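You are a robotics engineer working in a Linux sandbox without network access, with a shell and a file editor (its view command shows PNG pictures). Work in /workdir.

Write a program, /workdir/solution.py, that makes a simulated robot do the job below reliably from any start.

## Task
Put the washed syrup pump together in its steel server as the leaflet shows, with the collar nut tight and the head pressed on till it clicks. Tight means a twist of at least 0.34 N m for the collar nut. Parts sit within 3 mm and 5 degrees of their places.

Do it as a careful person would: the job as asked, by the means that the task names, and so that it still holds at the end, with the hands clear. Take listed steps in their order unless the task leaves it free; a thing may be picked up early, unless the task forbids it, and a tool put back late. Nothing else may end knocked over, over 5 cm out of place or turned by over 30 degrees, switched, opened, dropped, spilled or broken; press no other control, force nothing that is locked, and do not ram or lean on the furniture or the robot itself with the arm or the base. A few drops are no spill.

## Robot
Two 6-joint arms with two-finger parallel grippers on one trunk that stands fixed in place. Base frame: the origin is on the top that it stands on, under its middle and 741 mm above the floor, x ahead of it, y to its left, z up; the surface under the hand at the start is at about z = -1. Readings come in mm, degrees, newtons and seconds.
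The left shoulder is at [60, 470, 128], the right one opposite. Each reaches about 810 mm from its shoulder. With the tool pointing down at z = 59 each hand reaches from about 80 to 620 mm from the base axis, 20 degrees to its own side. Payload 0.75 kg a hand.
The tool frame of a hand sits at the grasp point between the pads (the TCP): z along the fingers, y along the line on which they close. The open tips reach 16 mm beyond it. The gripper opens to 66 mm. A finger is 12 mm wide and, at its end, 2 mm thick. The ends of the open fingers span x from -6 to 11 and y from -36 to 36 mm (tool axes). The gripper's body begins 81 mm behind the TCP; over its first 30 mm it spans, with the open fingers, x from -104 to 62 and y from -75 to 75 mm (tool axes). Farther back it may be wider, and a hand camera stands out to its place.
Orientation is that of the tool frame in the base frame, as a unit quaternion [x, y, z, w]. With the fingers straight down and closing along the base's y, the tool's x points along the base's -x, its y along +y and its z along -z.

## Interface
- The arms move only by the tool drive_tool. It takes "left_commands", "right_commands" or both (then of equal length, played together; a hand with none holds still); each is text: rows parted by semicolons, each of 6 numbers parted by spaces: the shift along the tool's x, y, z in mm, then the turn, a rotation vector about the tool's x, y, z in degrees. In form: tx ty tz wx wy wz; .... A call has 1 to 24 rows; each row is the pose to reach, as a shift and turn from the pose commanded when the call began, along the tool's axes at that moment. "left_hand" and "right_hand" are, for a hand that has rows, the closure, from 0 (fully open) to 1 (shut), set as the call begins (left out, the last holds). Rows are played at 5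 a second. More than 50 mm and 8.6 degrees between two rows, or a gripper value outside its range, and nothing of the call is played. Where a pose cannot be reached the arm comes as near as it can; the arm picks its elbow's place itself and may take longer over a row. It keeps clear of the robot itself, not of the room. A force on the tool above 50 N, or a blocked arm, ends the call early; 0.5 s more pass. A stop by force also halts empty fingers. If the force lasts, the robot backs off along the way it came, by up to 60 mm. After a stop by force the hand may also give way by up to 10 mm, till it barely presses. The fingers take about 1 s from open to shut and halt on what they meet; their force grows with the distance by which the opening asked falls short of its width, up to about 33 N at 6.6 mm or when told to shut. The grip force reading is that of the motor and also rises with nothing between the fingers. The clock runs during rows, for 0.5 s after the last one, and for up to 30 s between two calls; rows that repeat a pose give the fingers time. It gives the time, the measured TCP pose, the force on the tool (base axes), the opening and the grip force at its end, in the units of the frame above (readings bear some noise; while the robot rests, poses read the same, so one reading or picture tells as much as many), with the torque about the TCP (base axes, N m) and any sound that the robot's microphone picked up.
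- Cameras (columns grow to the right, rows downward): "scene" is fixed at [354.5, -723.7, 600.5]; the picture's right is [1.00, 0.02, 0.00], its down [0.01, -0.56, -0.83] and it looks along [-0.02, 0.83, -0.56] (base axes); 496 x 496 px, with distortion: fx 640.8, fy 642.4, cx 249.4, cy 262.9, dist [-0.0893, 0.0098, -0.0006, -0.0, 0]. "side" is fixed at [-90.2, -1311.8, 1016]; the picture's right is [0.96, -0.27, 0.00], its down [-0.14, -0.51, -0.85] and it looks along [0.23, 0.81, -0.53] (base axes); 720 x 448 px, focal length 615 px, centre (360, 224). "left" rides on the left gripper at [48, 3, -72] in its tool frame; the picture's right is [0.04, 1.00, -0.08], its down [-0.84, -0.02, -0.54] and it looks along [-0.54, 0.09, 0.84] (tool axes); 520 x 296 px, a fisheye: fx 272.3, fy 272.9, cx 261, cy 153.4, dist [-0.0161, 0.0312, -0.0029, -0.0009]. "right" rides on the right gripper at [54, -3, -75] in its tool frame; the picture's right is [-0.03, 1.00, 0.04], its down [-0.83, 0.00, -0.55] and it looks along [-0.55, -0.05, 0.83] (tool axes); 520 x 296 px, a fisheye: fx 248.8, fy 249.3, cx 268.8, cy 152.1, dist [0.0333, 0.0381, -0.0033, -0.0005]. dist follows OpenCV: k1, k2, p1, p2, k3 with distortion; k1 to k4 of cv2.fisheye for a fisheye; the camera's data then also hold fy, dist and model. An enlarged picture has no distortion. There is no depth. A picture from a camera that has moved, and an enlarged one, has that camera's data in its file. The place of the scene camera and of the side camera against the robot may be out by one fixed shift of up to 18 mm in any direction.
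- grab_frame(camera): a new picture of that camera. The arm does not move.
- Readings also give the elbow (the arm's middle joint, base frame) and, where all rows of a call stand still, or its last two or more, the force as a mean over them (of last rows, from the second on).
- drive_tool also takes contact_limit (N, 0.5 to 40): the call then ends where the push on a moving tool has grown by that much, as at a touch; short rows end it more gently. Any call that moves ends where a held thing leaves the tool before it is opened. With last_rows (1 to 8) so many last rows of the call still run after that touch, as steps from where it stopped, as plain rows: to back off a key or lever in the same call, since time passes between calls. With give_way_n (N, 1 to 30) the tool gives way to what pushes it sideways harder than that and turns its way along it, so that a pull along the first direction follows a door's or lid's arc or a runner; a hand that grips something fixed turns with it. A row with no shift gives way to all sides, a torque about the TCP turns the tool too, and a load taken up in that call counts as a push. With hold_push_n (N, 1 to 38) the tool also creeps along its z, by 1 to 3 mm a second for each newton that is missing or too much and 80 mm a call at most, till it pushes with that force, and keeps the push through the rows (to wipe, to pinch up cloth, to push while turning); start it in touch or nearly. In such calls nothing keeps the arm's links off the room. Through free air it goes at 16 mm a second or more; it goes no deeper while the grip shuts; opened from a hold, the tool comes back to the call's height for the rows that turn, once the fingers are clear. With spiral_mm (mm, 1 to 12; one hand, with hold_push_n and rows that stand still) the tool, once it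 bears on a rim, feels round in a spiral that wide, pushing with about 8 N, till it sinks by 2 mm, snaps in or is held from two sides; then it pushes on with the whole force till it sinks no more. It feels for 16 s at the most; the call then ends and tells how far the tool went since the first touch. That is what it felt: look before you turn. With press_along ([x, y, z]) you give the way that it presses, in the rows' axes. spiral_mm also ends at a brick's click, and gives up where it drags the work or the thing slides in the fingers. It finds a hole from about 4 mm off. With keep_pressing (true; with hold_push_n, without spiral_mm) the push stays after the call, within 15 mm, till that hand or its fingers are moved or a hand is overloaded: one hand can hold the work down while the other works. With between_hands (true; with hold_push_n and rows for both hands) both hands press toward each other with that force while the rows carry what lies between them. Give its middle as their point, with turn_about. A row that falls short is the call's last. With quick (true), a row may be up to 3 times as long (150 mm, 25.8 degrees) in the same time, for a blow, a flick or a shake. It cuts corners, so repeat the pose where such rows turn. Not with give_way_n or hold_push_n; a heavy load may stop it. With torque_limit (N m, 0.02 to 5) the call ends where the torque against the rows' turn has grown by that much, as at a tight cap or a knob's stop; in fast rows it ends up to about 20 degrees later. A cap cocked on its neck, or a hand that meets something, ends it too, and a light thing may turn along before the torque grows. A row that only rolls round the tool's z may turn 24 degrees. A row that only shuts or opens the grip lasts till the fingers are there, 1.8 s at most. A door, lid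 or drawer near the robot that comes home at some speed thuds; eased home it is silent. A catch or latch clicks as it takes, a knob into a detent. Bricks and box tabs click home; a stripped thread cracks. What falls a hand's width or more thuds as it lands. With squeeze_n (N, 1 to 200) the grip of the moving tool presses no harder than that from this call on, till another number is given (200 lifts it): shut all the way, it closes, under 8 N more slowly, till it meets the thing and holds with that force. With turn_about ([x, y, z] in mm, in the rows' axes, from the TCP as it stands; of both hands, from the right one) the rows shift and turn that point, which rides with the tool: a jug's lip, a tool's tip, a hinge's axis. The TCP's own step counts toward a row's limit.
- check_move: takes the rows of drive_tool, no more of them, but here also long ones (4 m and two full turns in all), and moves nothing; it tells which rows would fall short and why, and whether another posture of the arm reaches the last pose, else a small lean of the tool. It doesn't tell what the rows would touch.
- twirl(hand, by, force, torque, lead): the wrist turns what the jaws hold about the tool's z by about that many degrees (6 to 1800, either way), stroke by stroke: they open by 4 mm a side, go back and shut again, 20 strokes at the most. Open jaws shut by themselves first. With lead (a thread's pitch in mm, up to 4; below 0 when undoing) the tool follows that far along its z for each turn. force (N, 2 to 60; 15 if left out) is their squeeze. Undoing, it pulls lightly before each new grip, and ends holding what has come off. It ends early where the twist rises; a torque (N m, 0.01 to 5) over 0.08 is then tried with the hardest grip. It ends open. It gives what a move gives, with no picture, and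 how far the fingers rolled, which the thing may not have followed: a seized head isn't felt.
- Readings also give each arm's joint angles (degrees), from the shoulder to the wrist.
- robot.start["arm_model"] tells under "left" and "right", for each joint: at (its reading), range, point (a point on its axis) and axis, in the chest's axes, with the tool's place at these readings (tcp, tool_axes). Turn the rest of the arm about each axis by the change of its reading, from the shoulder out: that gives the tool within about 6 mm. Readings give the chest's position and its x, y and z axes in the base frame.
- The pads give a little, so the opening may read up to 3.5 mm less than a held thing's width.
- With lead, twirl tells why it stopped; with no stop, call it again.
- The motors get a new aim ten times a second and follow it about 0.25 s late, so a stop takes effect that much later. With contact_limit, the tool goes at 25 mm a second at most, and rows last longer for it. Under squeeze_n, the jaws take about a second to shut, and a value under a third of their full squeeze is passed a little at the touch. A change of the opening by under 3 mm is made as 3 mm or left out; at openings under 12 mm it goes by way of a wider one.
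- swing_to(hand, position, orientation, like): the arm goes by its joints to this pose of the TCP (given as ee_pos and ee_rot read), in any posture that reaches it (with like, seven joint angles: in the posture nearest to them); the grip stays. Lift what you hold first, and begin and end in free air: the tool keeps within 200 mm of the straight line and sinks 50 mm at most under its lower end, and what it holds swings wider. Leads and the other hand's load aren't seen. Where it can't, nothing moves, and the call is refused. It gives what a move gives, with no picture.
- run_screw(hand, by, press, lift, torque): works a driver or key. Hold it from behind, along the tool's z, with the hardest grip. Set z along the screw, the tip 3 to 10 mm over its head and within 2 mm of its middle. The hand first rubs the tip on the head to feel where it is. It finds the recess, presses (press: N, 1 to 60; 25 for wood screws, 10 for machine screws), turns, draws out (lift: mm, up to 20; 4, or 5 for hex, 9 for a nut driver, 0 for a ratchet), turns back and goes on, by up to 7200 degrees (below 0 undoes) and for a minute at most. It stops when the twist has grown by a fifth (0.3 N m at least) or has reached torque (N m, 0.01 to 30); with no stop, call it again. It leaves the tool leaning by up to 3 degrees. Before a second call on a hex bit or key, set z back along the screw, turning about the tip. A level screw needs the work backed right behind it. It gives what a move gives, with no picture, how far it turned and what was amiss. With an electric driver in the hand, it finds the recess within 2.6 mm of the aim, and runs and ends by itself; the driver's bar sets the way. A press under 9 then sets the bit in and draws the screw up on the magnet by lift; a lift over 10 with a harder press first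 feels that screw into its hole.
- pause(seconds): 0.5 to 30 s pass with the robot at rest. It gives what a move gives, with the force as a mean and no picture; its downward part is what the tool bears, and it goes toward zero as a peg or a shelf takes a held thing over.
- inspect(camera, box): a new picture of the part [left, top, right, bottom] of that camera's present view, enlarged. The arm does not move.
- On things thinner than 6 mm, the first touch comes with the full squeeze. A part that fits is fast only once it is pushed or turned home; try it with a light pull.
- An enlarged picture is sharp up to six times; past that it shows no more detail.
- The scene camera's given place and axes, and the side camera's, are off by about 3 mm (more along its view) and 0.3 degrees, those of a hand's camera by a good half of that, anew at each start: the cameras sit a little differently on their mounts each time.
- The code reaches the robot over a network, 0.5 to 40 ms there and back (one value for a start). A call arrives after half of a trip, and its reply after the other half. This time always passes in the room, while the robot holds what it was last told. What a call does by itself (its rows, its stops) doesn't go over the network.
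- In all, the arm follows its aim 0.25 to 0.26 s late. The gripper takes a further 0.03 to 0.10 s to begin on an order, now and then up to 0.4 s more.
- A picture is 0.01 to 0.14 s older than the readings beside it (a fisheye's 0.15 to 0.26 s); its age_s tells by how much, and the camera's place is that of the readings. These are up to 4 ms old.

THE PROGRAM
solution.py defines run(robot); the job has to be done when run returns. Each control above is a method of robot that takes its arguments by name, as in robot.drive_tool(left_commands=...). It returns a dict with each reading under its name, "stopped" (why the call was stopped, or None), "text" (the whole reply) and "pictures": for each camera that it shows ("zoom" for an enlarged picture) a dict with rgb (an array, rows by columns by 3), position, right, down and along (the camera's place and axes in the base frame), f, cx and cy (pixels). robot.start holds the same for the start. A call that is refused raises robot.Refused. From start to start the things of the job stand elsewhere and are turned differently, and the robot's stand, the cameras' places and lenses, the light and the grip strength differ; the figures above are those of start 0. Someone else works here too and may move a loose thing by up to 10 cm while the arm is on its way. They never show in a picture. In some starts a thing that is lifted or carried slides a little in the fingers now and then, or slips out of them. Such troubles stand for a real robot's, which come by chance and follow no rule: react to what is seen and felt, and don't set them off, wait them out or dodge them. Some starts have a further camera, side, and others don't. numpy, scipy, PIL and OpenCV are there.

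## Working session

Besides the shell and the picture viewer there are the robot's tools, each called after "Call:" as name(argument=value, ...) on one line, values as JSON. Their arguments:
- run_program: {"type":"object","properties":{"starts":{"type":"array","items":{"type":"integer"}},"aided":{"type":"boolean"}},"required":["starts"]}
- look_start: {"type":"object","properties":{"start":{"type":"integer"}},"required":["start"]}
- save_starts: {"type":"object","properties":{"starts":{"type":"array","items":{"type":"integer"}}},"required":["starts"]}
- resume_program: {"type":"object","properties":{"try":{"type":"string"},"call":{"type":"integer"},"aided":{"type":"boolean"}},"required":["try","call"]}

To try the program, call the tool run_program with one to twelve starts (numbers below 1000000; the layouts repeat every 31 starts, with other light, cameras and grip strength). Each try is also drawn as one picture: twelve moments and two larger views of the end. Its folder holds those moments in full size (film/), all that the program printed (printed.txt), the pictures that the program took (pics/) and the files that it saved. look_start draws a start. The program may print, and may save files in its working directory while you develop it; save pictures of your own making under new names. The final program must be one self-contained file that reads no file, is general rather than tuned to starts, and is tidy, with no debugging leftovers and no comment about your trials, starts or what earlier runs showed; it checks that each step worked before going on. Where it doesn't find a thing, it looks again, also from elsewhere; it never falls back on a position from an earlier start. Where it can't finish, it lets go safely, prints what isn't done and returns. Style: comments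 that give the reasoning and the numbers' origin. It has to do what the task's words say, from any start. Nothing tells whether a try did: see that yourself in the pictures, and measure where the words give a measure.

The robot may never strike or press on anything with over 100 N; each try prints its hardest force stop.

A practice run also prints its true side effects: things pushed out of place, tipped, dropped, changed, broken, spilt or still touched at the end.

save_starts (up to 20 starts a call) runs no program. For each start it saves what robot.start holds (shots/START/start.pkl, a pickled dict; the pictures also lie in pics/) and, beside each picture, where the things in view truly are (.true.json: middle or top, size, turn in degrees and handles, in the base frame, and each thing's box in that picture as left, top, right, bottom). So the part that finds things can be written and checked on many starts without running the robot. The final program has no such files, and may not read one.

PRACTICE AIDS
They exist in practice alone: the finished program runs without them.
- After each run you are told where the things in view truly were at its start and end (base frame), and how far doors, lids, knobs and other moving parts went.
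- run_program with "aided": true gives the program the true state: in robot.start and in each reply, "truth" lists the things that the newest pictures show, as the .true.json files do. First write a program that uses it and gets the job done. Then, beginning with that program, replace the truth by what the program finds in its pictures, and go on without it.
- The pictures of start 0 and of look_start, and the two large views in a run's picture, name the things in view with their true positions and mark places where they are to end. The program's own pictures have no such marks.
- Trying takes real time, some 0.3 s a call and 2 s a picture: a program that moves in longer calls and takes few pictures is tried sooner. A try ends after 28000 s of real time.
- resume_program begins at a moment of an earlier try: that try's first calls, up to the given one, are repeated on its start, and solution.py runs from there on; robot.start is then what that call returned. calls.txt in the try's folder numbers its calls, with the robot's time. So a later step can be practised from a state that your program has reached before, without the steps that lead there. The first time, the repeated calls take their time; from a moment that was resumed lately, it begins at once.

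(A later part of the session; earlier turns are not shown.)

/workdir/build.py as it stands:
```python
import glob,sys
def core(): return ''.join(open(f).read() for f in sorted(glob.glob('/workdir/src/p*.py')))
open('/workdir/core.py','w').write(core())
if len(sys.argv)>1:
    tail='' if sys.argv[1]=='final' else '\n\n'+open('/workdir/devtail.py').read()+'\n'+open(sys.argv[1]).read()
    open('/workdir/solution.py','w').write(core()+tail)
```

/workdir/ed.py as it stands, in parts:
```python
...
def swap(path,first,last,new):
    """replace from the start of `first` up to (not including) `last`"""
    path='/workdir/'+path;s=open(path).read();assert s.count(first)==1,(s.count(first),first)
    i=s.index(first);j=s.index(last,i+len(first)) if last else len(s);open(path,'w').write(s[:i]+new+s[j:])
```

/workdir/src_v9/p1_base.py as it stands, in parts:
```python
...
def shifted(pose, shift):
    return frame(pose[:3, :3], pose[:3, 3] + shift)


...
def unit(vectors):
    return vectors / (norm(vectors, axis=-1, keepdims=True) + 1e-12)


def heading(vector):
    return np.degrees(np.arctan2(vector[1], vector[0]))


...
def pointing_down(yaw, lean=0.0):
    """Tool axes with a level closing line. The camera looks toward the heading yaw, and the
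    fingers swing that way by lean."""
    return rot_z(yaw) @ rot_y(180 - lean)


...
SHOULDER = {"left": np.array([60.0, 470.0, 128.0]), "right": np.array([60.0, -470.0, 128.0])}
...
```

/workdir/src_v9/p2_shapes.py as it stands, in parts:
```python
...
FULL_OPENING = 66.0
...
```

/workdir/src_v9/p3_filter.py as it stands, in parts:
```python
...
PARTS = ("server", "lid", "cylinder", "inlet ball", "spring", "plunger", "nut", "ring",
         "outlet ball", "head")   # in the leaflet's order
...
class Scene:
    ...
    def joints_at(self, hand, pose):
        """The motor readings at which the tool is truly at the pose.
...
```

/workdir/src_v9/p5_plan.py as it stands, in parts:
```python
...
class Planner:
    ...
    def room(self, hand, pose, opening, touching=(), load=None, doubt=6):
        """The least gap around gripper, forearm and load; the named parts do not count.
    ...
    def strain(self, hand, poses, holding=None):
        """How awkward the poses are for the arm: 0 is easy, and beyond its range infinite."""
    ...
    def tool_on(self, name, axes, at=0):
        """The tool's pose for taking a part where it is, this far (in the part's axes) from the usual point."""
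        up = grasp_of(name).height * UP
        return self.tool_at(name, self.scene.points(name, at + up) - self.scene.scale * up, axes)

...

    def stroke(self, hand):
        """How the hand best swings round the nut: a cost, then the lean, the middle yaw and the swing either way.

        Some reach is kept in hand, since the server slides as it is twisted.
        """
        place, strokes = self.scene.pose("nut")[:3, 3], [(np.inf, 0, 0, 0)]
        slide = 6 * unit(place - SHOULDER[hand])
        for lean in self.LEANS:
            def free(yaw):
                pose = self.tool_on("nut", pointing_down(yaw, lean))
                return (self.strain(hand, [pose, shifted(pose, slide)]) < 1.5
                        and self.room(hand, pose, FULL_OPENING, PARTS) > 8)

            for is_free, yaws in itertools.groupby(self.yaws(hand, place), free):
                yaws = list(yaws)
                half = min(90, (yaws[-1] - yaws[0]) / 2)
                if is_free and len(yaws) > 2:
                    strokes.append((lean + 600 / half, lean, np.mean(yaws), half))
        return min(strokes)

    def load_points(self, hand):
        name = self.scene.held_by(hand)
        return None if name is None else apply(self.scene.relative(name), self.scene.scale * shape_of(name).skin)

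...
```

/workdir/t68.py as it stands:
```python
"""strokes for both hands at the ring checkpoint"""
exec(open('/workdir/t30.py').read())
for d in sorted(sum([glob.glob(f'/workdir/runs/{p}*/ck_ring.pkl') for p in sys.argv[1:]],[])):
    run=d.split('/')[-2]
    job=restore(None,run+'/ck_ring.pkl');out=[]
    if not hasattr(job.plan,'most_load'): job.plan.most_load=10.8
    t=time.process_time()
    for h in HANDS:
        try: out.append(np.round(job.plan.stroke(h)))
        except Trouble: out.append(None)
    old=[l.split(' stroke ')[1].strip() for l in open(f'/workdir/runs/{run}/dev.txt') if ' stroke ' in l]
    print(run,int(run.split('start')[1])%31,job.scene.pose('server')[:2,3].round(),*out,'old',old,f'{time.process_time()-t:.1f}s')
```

```bash
cd /workdir && python3 - <<'E'
from ed import *
swap('src/p5_plan.py','''    def stroke(self, hand):''','''    def load_points(self, hand):''','''    def stroke(self, hand):
        """How the hand best swings round the nut: a cost, then the lean, the middle yaw and the swing either way.

        Some reach is kept in hand: the server slides as it is twisted, and a stretched arm presses unevenly.
        """
        place, strokes = self.scene.pose("nut")[:3, 3], [(np.inf, 0, 0, 0)]
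        slide = 6 * unit(place - SHOULDER[hand])
        for lean in self.LEANS:
            def free(yaw):
                pose = self.tool_on("nut", pointing_down(yaw, lean))
                return (self.strain(hand, [pose, shifted(pose, slide)]) < 1.5
                        and self.room(hand, pose, FULL_OPENING, PARTS) > 8)

            elbow = self.scene.joints_at(hand, self.tool_on("nut", pointing_down(heading(slide), lean)))[2]
            for is_free, yaws in itertools.groupby(self.yaws(hand, place), free):
                yaws = list(yaws)
                half = min(90, (yaws[-1] - yaws[0]) / 2)
                if is_free and len(yaws) > 2:
                    strokes.append((lean + 600 / half + 0.8 * max(0, 50 - elbow), lean, np.mean(yaws), half))
        return min(strokes)

''')
E
python3 t68.py 047 048 | cut -c1-110
```

```text
047_start189 3 [408. -52.] [ 45.  32. -56.  45.] [11.  0. 50. 90.] old ['right [  0. 140. -40.]'] 0.4s
047_start217 0 [ 213. -218.] [inf  0.  0.  0.] [ 7.  0. 59. 90.] old ['right [  0. 149. -31.]'] 0.4s
047_start224 7 [457. -26.] [ 45.  32. -51.  45.] [42. 26. 26. 38.] old ['right [15. 48.  3.]'] 0.3s
047_start226 9 [ 404. -159.] [inf  0.  0.  0.] [ 7.  0. 42. 90.] old ['right [  0. 132. -48.]'] 0.4s
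047_start227 10 [ 391. -125.] [ 84.  38. -61.  15.] [ 7.  0. 46. 90.] old ['right [  0. 136. -44.]'] 0.4s
047_start230 13 [430. 142.] [  7.   0. -42.  90.] [inf  0.  0.  0.] old ['right [32. 98.  8.]', 'left [   0.  
047_start231 14 [422.  61.] [ 12.   5. -49.  90.] [51. 38. 56. 45.] old ['left [   0.   41. -139.]'] 0.4s
047_start233 16 [392.  34.] [ 12.   5. -53.  90.] [33. 20. 57. 45.] old ['left [   0.   37. -143.]'] 0.4s
047_start235 18 [369. 151.] [  7.   0. -46.  90.] [inf  0.  0.  0.] old ['left [   0.   44. -136.]'] 0.4s
048_start230 13 [443.  50.] [ 18.  10. -48.  75.] [51. 38. 54. 45.] old ['right [51. 38. 54. 45.]', 'left [ 16
048_start250 2 [ 458. -239.] [inf  0.  0.  0.] [39. 32. 23. 82.] old ['right [39. 32. 30. 90.]', 'left [inf  0
048_start253 5 [ 244. -391.] [inf  0.  0.  0.] [ 7.  0. 23. 90.] old ['right [ 7.  0. 23. 90.]', 'left [inf  0
048_start255 7 [456. -22.] [ 45.  32. -51.  45.] [30. 20. 49. 60.] old ['right [28. 15. 48. 45.]', 'left [ 45.
048_start256 8 [373.  34.] [  7.   0. -54.  90.] [30. 20. 58. 60.] old ['right [28. 15. 58. 45.]', 'left [  7.
048_start259 11 [417. -96.] [ 58.  38. -58.  30.] [ 7.  0. 46. 90.] old ['right [ 7.  0. 46. 90.]', 'left [ 58
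048_start263 15 [358. 201.] [  7.   0. -42.  90.] [inf  0.  0.  0.] old ['left [  7.   0. -42.  90.]', 'left [
048_start265 17 [438.  71.] [ 12.   5. -47.  90.] [58. 38. 55. 30.] old ['left [  7.   0. -47.  90.]', 'left [
048_start267 19 [391.   5.] [ 18.  10. -55.  75.] [23. 10. 55. 60.] old ['right [21. 10. 48. 52.]', 'left [ 18
```

```bash
cd /workdir && cat src/p2_shapes.py | sed -n 1,330p
```

```text
# ---------------------------------------------------------------------------------------------
# Shapes. Sizes were measured in enlarged pictures; the whole pump shares one scale factor,
# which the filter finds anew. A part's origin is the middle of its foot, z its axis.
# ---------------------------------------------------------------------------------------------

class Shape:
    """What a part looks like and what room it takes.

    rings (radius, z), squares (half width, z) and lines (polylines) are its sharp edges.
    rods (start, end, radius) are round walls, whose outline depends on the eye.
    tubes (inner radius, outer radius, bottom, top) and boxes (the same in half widths) are solid.
    """

    SPACING = 2.5   # between edge samples
    ROUGH = 0.12    # how far the true edges may lie from these
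    SKIN = 0.3      # solids shrink by this, so that they do not hide their own edges
    SURE = 0.6      # share of the outline that has to show: the part gives 0.7 up, others under 0.45

    def __init__(self, rings=(), squares=(), lines=(), rods=(), tubes=(), boxes=(), period=0):
        self.rods = [(np.array(a, float), np.array(b, float), r) for a, b, r in rods]
        self.tubes, self.boxes = tubes, boxes
        self.period = period   # the turn about z that leaves its looks unchanged; 0: any
        self.height = max(solid[3] for solid in (*tubes, *boxes))
        self.curves = []
        for radius, z in rings:
            points = circle(radius, z, max(28, int(2 * np.pi * radius / self.SPACING)))
            self.curves.append((points, unit(np.cross(UP, points))))
        sides = [[rot_z(a) @ (w, -w, z), rot_z(a) @ (w, w, z)]
                 for w, z in squares for a in range(0, 360, 90)]
        for line in (*sides, *lines):
            pieces = [self.along(a, b) for a, b in itertools.pairwise(np.array(line, float))]
            self.curves.append(tuple(np.vstack(column) for column in zip(*pieces)))
        self.skin = self.outer_points()
        self.radius = norm(self.skin[:, :2], axis=1).max()
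        self.girth = max(solid[1] for solid in (*tubes, *boxes))   # the same without corners and spout

    def along(self, start, end):
        count = int(np.clip(norm(end - start) / self.SPACING, 1, 22))
        points = start + (np.arange(count)[:, None] + 0.5) / count * (end - start)
        return points, np.tile(unit(end - start), (count, 1))

    def outer_points(self):
        points = [circle(r, z, 16) for _, r, low, high in self.tubes
                  for z in np.linspace(low, high, int((high - low) / 12) + 2)]
        for _, w, low, high in self.boxes:
            for z, angle in itertools.product((low, high), range(0, 360, 90)):
                points.append(np.linspace((w, -w, z), (w, w, z), 9) @ rot_z(angle).T)
        points += [np.linspace(a, b, 6) + (0, 0, dz) for a, b, r in self.slanted_rods() for dz in (-r, r)]
        return np.vstack(points)

    def slanted_rods(self):
        return [rod for rod in self.rods if norm((rod[1] - rod[0])[:2]) > 0]

    def outlines(self, eye):
        for start, end, radius in self.rods:
            axis = unit(end - start)
            toward = eye - start - axis * (axis @ (eye - start))
            cosine = radius / max(norm(toward), 1e-6)
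            if cosine < 0.9:
                for side in (1, -1):
                    out = cosine * unit(toward) + side * np.sqrt(1 - cosine ** 2) * np.cross(axis, unit(toward))
                    yield self.along(start + radius * out, end + radius * out)

    def edges(self, eye):
        """Points, tangents and curve numbers of the edges that an eye (in its frame) can see."""
        curves = [*self.curves, *self.outlines(eye)]
        points, tangents = (np.vstack(column) for column in zip(*curves))
        numbers = np.concatenate([np.full(len(c[0]), k) for k, c in enumerate(curves)])
        seen = ~self.hides(eye, points, self.SKIN)
        return points[seen], tangents[seen], numbers[seen]

    def hides(self, eye, points, shrink):
        """Whether the line from each point to the eye passes through the solids."""
        ray = eye - points
        ray[abs(ray) < 1e-6] = 1e-6
        hidden = np.zeros(len(points), bool)
        for square, solids in ((False, self.tubes), (True, self.boxes)):
            for inner, outer, low, high in solids:
                ends = (np.array([[low + shrink], [high - shrink]]) - points[:, 2]) / ray[:, 2]
                enter, leave = np.clip(ends.min(0), 0, 1), np.clip(ends.max(0), 0, 1)
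                farthest = np.maximum(*(norm((points + t[:, None] * ray)[:, :2], np.inf if square else 2, 1)
                                        for t in (enter, leave)))
                if square:
                    walls = ((outer - shrink) * np.array([[[-1]], [[1]]]) - points[:, :2]) / ray[:, :2]
                    crosses = np.maximum(enter, walls.min(0).max(1)) < np.minimum(leave, walls.max(0).min(1))
                else:
                    nearest = np.clip(-(points * ray)[:, :2].sum(1) / (ray[:, :2] ** 2).sum(1), enter, leave)
                    crosses = norm((points + nearest[:, None] * ray)[:, :2], axis=1) < outer - shrink
                hidden |= (enter < leave) & crosses & (farthest > inner + shrink)
        for start, end, radius in self.slanted_rods():
            for bead in np.linspace(start, end, 8):
                share = np.clip(((bead - points) * ray).sum(1) / (ray * ray).sum(1), 0, 1)
                hidden |= norm(points + share[:, None] * ray - bead, axis=1) < radius - shrink
        return hidden

    def distance(self, points):
        """Distance from points to the part, with its bores taken as filled."""
        gaps = []
        for order, solids in ((2, self.tubes), (np.inf, self.boxes)):
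            radial = norm(points[:, :2], order, 1)
            for _, outer, low, high in solids:
                side, end = radial - outer, np.maximum(low - points[:, 2], points[:, 2] - high)
                gaps.append(np.where((side > 0) & (end > 0), np.hypot(side, end), np.maximum(side, end)))
        for start, end, radius in self.slanted_rods():
            share = np.clip((points - start) @ (end - start) / norm(end - start) ** 2, 0, 1)
            gaps.append(norm(points - start - share[:, None] * (end - start), axis=1) - radius)
        return np.min(gaps, axis=0)


class Ball(Shape):
    """A mirror ball. On the table its rim is faint, but the horizon in it is plain to see."""

    def __init__(self, radius, on_table):
        super().__init__(tubes=[(0, radius, 0, 2 * radius)])
        self.on_table = on_table

    def edges(self, eye):
        middle = self.radius * UP
        view = unit(eye - middle)
        across = unit(np.cross(view, (0.31, 0.95, 0.02)))
        ring = circle(1, 0, 32 if self.on_table else 96)
        sine = self.radius / norm(eye - middle)
        rim = sine * view + np.sqrt(1 - sine ** 2) * (ring[:, :1] * across + ring[:, 1:2] * np.cross(view, across))
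        curves = [rim, unit(view + ring)] if self.on_table else [rim]
        tangents = [unit(np.roll(curve, -1, 0) - np.roll(curve, 1, 0)) for curve in curves]
        return middle + self.radius * np.vstack(curves), np.vstack(tangents), np.arange(len(curves)).repeat(len(ring))


class Coil(Shape):
    """A right-handed spring whose ends lie flat. Its edges are the two sides of its wire."""

    ROUGH = 0.3   # the wire is faceted, and its underside mirrors the table
    SURE = 0.47

    def __init__(self, radius, wire, height, turns, flat):
        super().__init__(tubes=[(radius - wire, radius + wire, 0, height)], period=360)
        wound = (np.arange(16 * turns) + 0.5) / 16
        self.wire = wire
        self.path = np.c_[radius * np.cos(2 * np.pi * wound), radius * np.sin(2 * np.pi * wound),
                          np.interp(wound, [flat, turns - flat], [wire + 0.5, height - wire - 0.5])]

    def edges(self, eye):
        tangents = unit(np.gradient(self.path, axis=0))
        side = self.wire * unit(np.cross(tangents, eye - self.path))
        quarters = np.arange(2 * len(side)) * 4 // (2 * len(side))
        return np.vstack([self.path + side, self.path - side]), np.vstack([tangents] * 2), quarters


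def wall(radius, low, high):
    return (0, 0, low), (0, 0, high), radius


SERVER_CORNERS = [[(x, y, 20), (x, y, 97.8)] for x in (-60.6, 60.6) for y in (-60.6, 60.6)]
NECK = dict(rings=[(21.55, 29.7), (19.3, 29.7), (18.0, 28.4), (21.7, 10.1)], rods=[wall(21.75, 10.5, 28)],
            tubes=[(18.0, 21.6, 0, 28.4), (19.3, 21.55, 20, 29.7)])
SHAPES = {
    "server": Shape(
        squares=[(60.6, 97.8), (48.3, 97.8), (47.0, 96.1)], lines=SERVER_CORNERS,
        boxes=[(47.0, 60.6, 0, 96.1), (48.3, 60.6, 90, 97.8)], period=90),
    "closed": Shape(   # the server under its lid, for finding it again
        squares=[(60.6, 97.8), (57.6, 100.6)], lines=SERVER_CORNERS, boxes=[(0, 60.6, 0, 97.8)], period=90),
    "lid": Shape(squares=[(57.6, 10.0)], boxes=[(15, 57.6, 7, 10.0), (15, 46.3, 0, 8)], period=90, **NECK),
    "neck": Shape(**NECK),   # of the seated lid, whose edge cannot be told from the server's rim in glare
    "cylinder": Shape(
        rings=[(21.5, 99.8), (15.6, 99.8), (14.1, 98.4), (21.5, 91.2), (17.65, 0)],
        rods=[wall(17.65, 1, 90), wall(21.5, 91.2, 99.8)],
        tubes=[(14.1, 17.65, 0, 95), (14.1, 21.5, 91.2, 98.4), (15.6, 21.5, 95, 99.8)]),
    "ball": Ball(6.35, on_table=True), "lifted ball": Ball(6.35, on_table=False),
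    "spring": Coil(11.25, 0.95, 43.0, turns=7, flat=0.65),
    "plunger": Shape(
        rings=[(8.3, 101.5), (7.3, 101.5), (13.8, 11.9), (13.75, 0.5), (13.8, 4.7), (13.8, 7.2)],
        rods=[wall(8.9, 13, 57), wall(8.9, 57, 100.5), wall(13.8, 1, 11.9)],
        tubes=[(7.3, 8.9, 10, 100.6), (7.3, 8.3, 90, 101.5), (0, 13.8, 0, 11.9)]),
    "nut": Shape(
        rings=[(27.2, 22.4), (9.4, 22.4), (27.25, 0)], rods=[wall(27.5, 0, 22.4)],
        tubes=[(9.4, 27.2, 0, 22.4)]),
    "ring": Shape(
        rings=[(14.6, 13.6), (10.3, 13.6), (9.3, 12.65), (14.6, 0)], rods=[wall(14.6, 0, 13.6)],
        tubes=[(9.3, 14.6, 0, 12.65), (10.3, 14.6, 9, 13.6)]),
    # The spout points along the head's x.
    "head": Shape(
        rings=[(18.55, 29.3), (22.5, 25.4), (22.5, 17.5), (15.65, 0)],
        rods=[wall(22.5, 17.5, 25.4), wall(15.65, 0, 14), ((23, 0, 20.5), (56, 0, 20.5), 4.85),
              ((62.8, 0, 16), (66.9, 0, 7), 4.85)],
        tubes=[(0, 15.65, 0, 18), (0, 22.5, 17.5, 25.4), (0, 18.55, 20, 29.3)], period=360),
}
# The tall parts topple when they fall. From their sizes: the axis's tilt then, and the middle's height.
TOPPLED = {"cylinder": (87.6, 19.75), "spring": (90.0, 12.2), "plunger": (93.2, 11.65)}


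def toppled(name, scale, side=1):
    """The pose of a part that lies with its middle over the origin and its top toward this side of x."""
    tilt, height = TOPPLED[name]
    axes = rot_y(side * tilt)
    return frame(axes, scale * (height * UP - SHAPES[name].height / 2 * axes[:, 2]))


# The gripper in tool axes, measured in pictures from the side. A finger is a wedge; each row
# is one cut through it: z, x from and to, and y from and to beyond half the opening.
FINGER = np.array([(16.5, -1.4, 8.7, 0.0, 1.2), (-31, -17.9, 21.0, 4.4, 22.0),
                   (-47, -24.0, 30.0, 6.5, 26.0), (-70, -24.0, 30.0, 8.0, 27.0)])
# The three edges of a fingertip that stand out against the table in the hand's own camera.
FINGER_OUTLINE = np.array([[(-1.4, -0.1, 16.5), (-11.2, 2.55, -11.5)], [(-1.4, -0.1, 16.5), (8.7, -0.1, 16.5)],
                           [(8.7, 0.8, 16.5), (14.05, 13.95, -11.5)]])
PAD_X = 3.5        # the middle of the fingertips
TIP_Z = FINGER[0, 0]
FULL_OPENING = 66.0
# Rail, hand camera, the bracket opposite to it and the wrist, by their opposite corners.
GRIPPER_BLOCKS = [((-18, -74, -96), (22, 74, -70)), ((20, -13, -95), (67, 13, -66)),
                  ((-112, -26, -142), (-30, 26, -96)), ((-36, -30, -200), (22, 30, -96))]


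def finger_corners(opening, side):
    """Corners of each cut through one finger, in order round the cut."""
    return np.array([[(x, side * (opening / 2 + y), z) for x, y in ((x0, y0), (x1, y0), (x1, y1), (x0, y1))]
                     for z, x0, x1, y0, y1 in FINGER])


def fingers_hide(eye, points, opening, margin=0.8):
    """Whether the line from each point to the eye (in tool axes) passes through a finger."""
    hidden = np.zeros(len(points), bool)
    for side in (1, -1):
        for low, high in itertools.pairwise(finger_corners(opening, side)):
            planes = ConvexHull(np.vstack([low, high]), qhull_options="QJ").equations
            outside = points @ planes[:, :3].T + planes[:, 3] - margin
            rate = (eye - points) @ planes[:, :3].T
            crossing = -outside / np.where(abs(rate) < 1e-9, 1e-9, rate)
            enter = np.where(rate < 0, crossing, 0).max(axis=1)
            leave = np.where(rate >= 0, crossing, 1).min(axis=1)
            hidden |= np.maximum(enter, 0) < np.minimum(leave, 1)
    return hidden


def finger_edges(opening):
    """The fingertips' outline, like Shape.edges."""
    ends = np.vstack([(FINGER_OUTLINE + (0, opening / 2, 0)) * (1, side, 1) for side in (1, -1)])
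    points = np.vstack([np.linspace(a, b, 18)[1:-1] for a, b in ends])
    return points, unit(ends[:, 1] - ends[:, 0]).repeat(16, axis=0), np.arange(len(ends)).repeat(16)
```

```bash
cd /workdir && cp -r src src_v10 && python3 build.py final && wc -l solution.py && awk 'length>120' solution.py | wc -l && python3 -c "import ast;ast.parse(open('solution.py').read())" && df -h . | tail -1
```

```text
2603 solution.py
0
/dev/vda        252G   21G   62G  25% /
```

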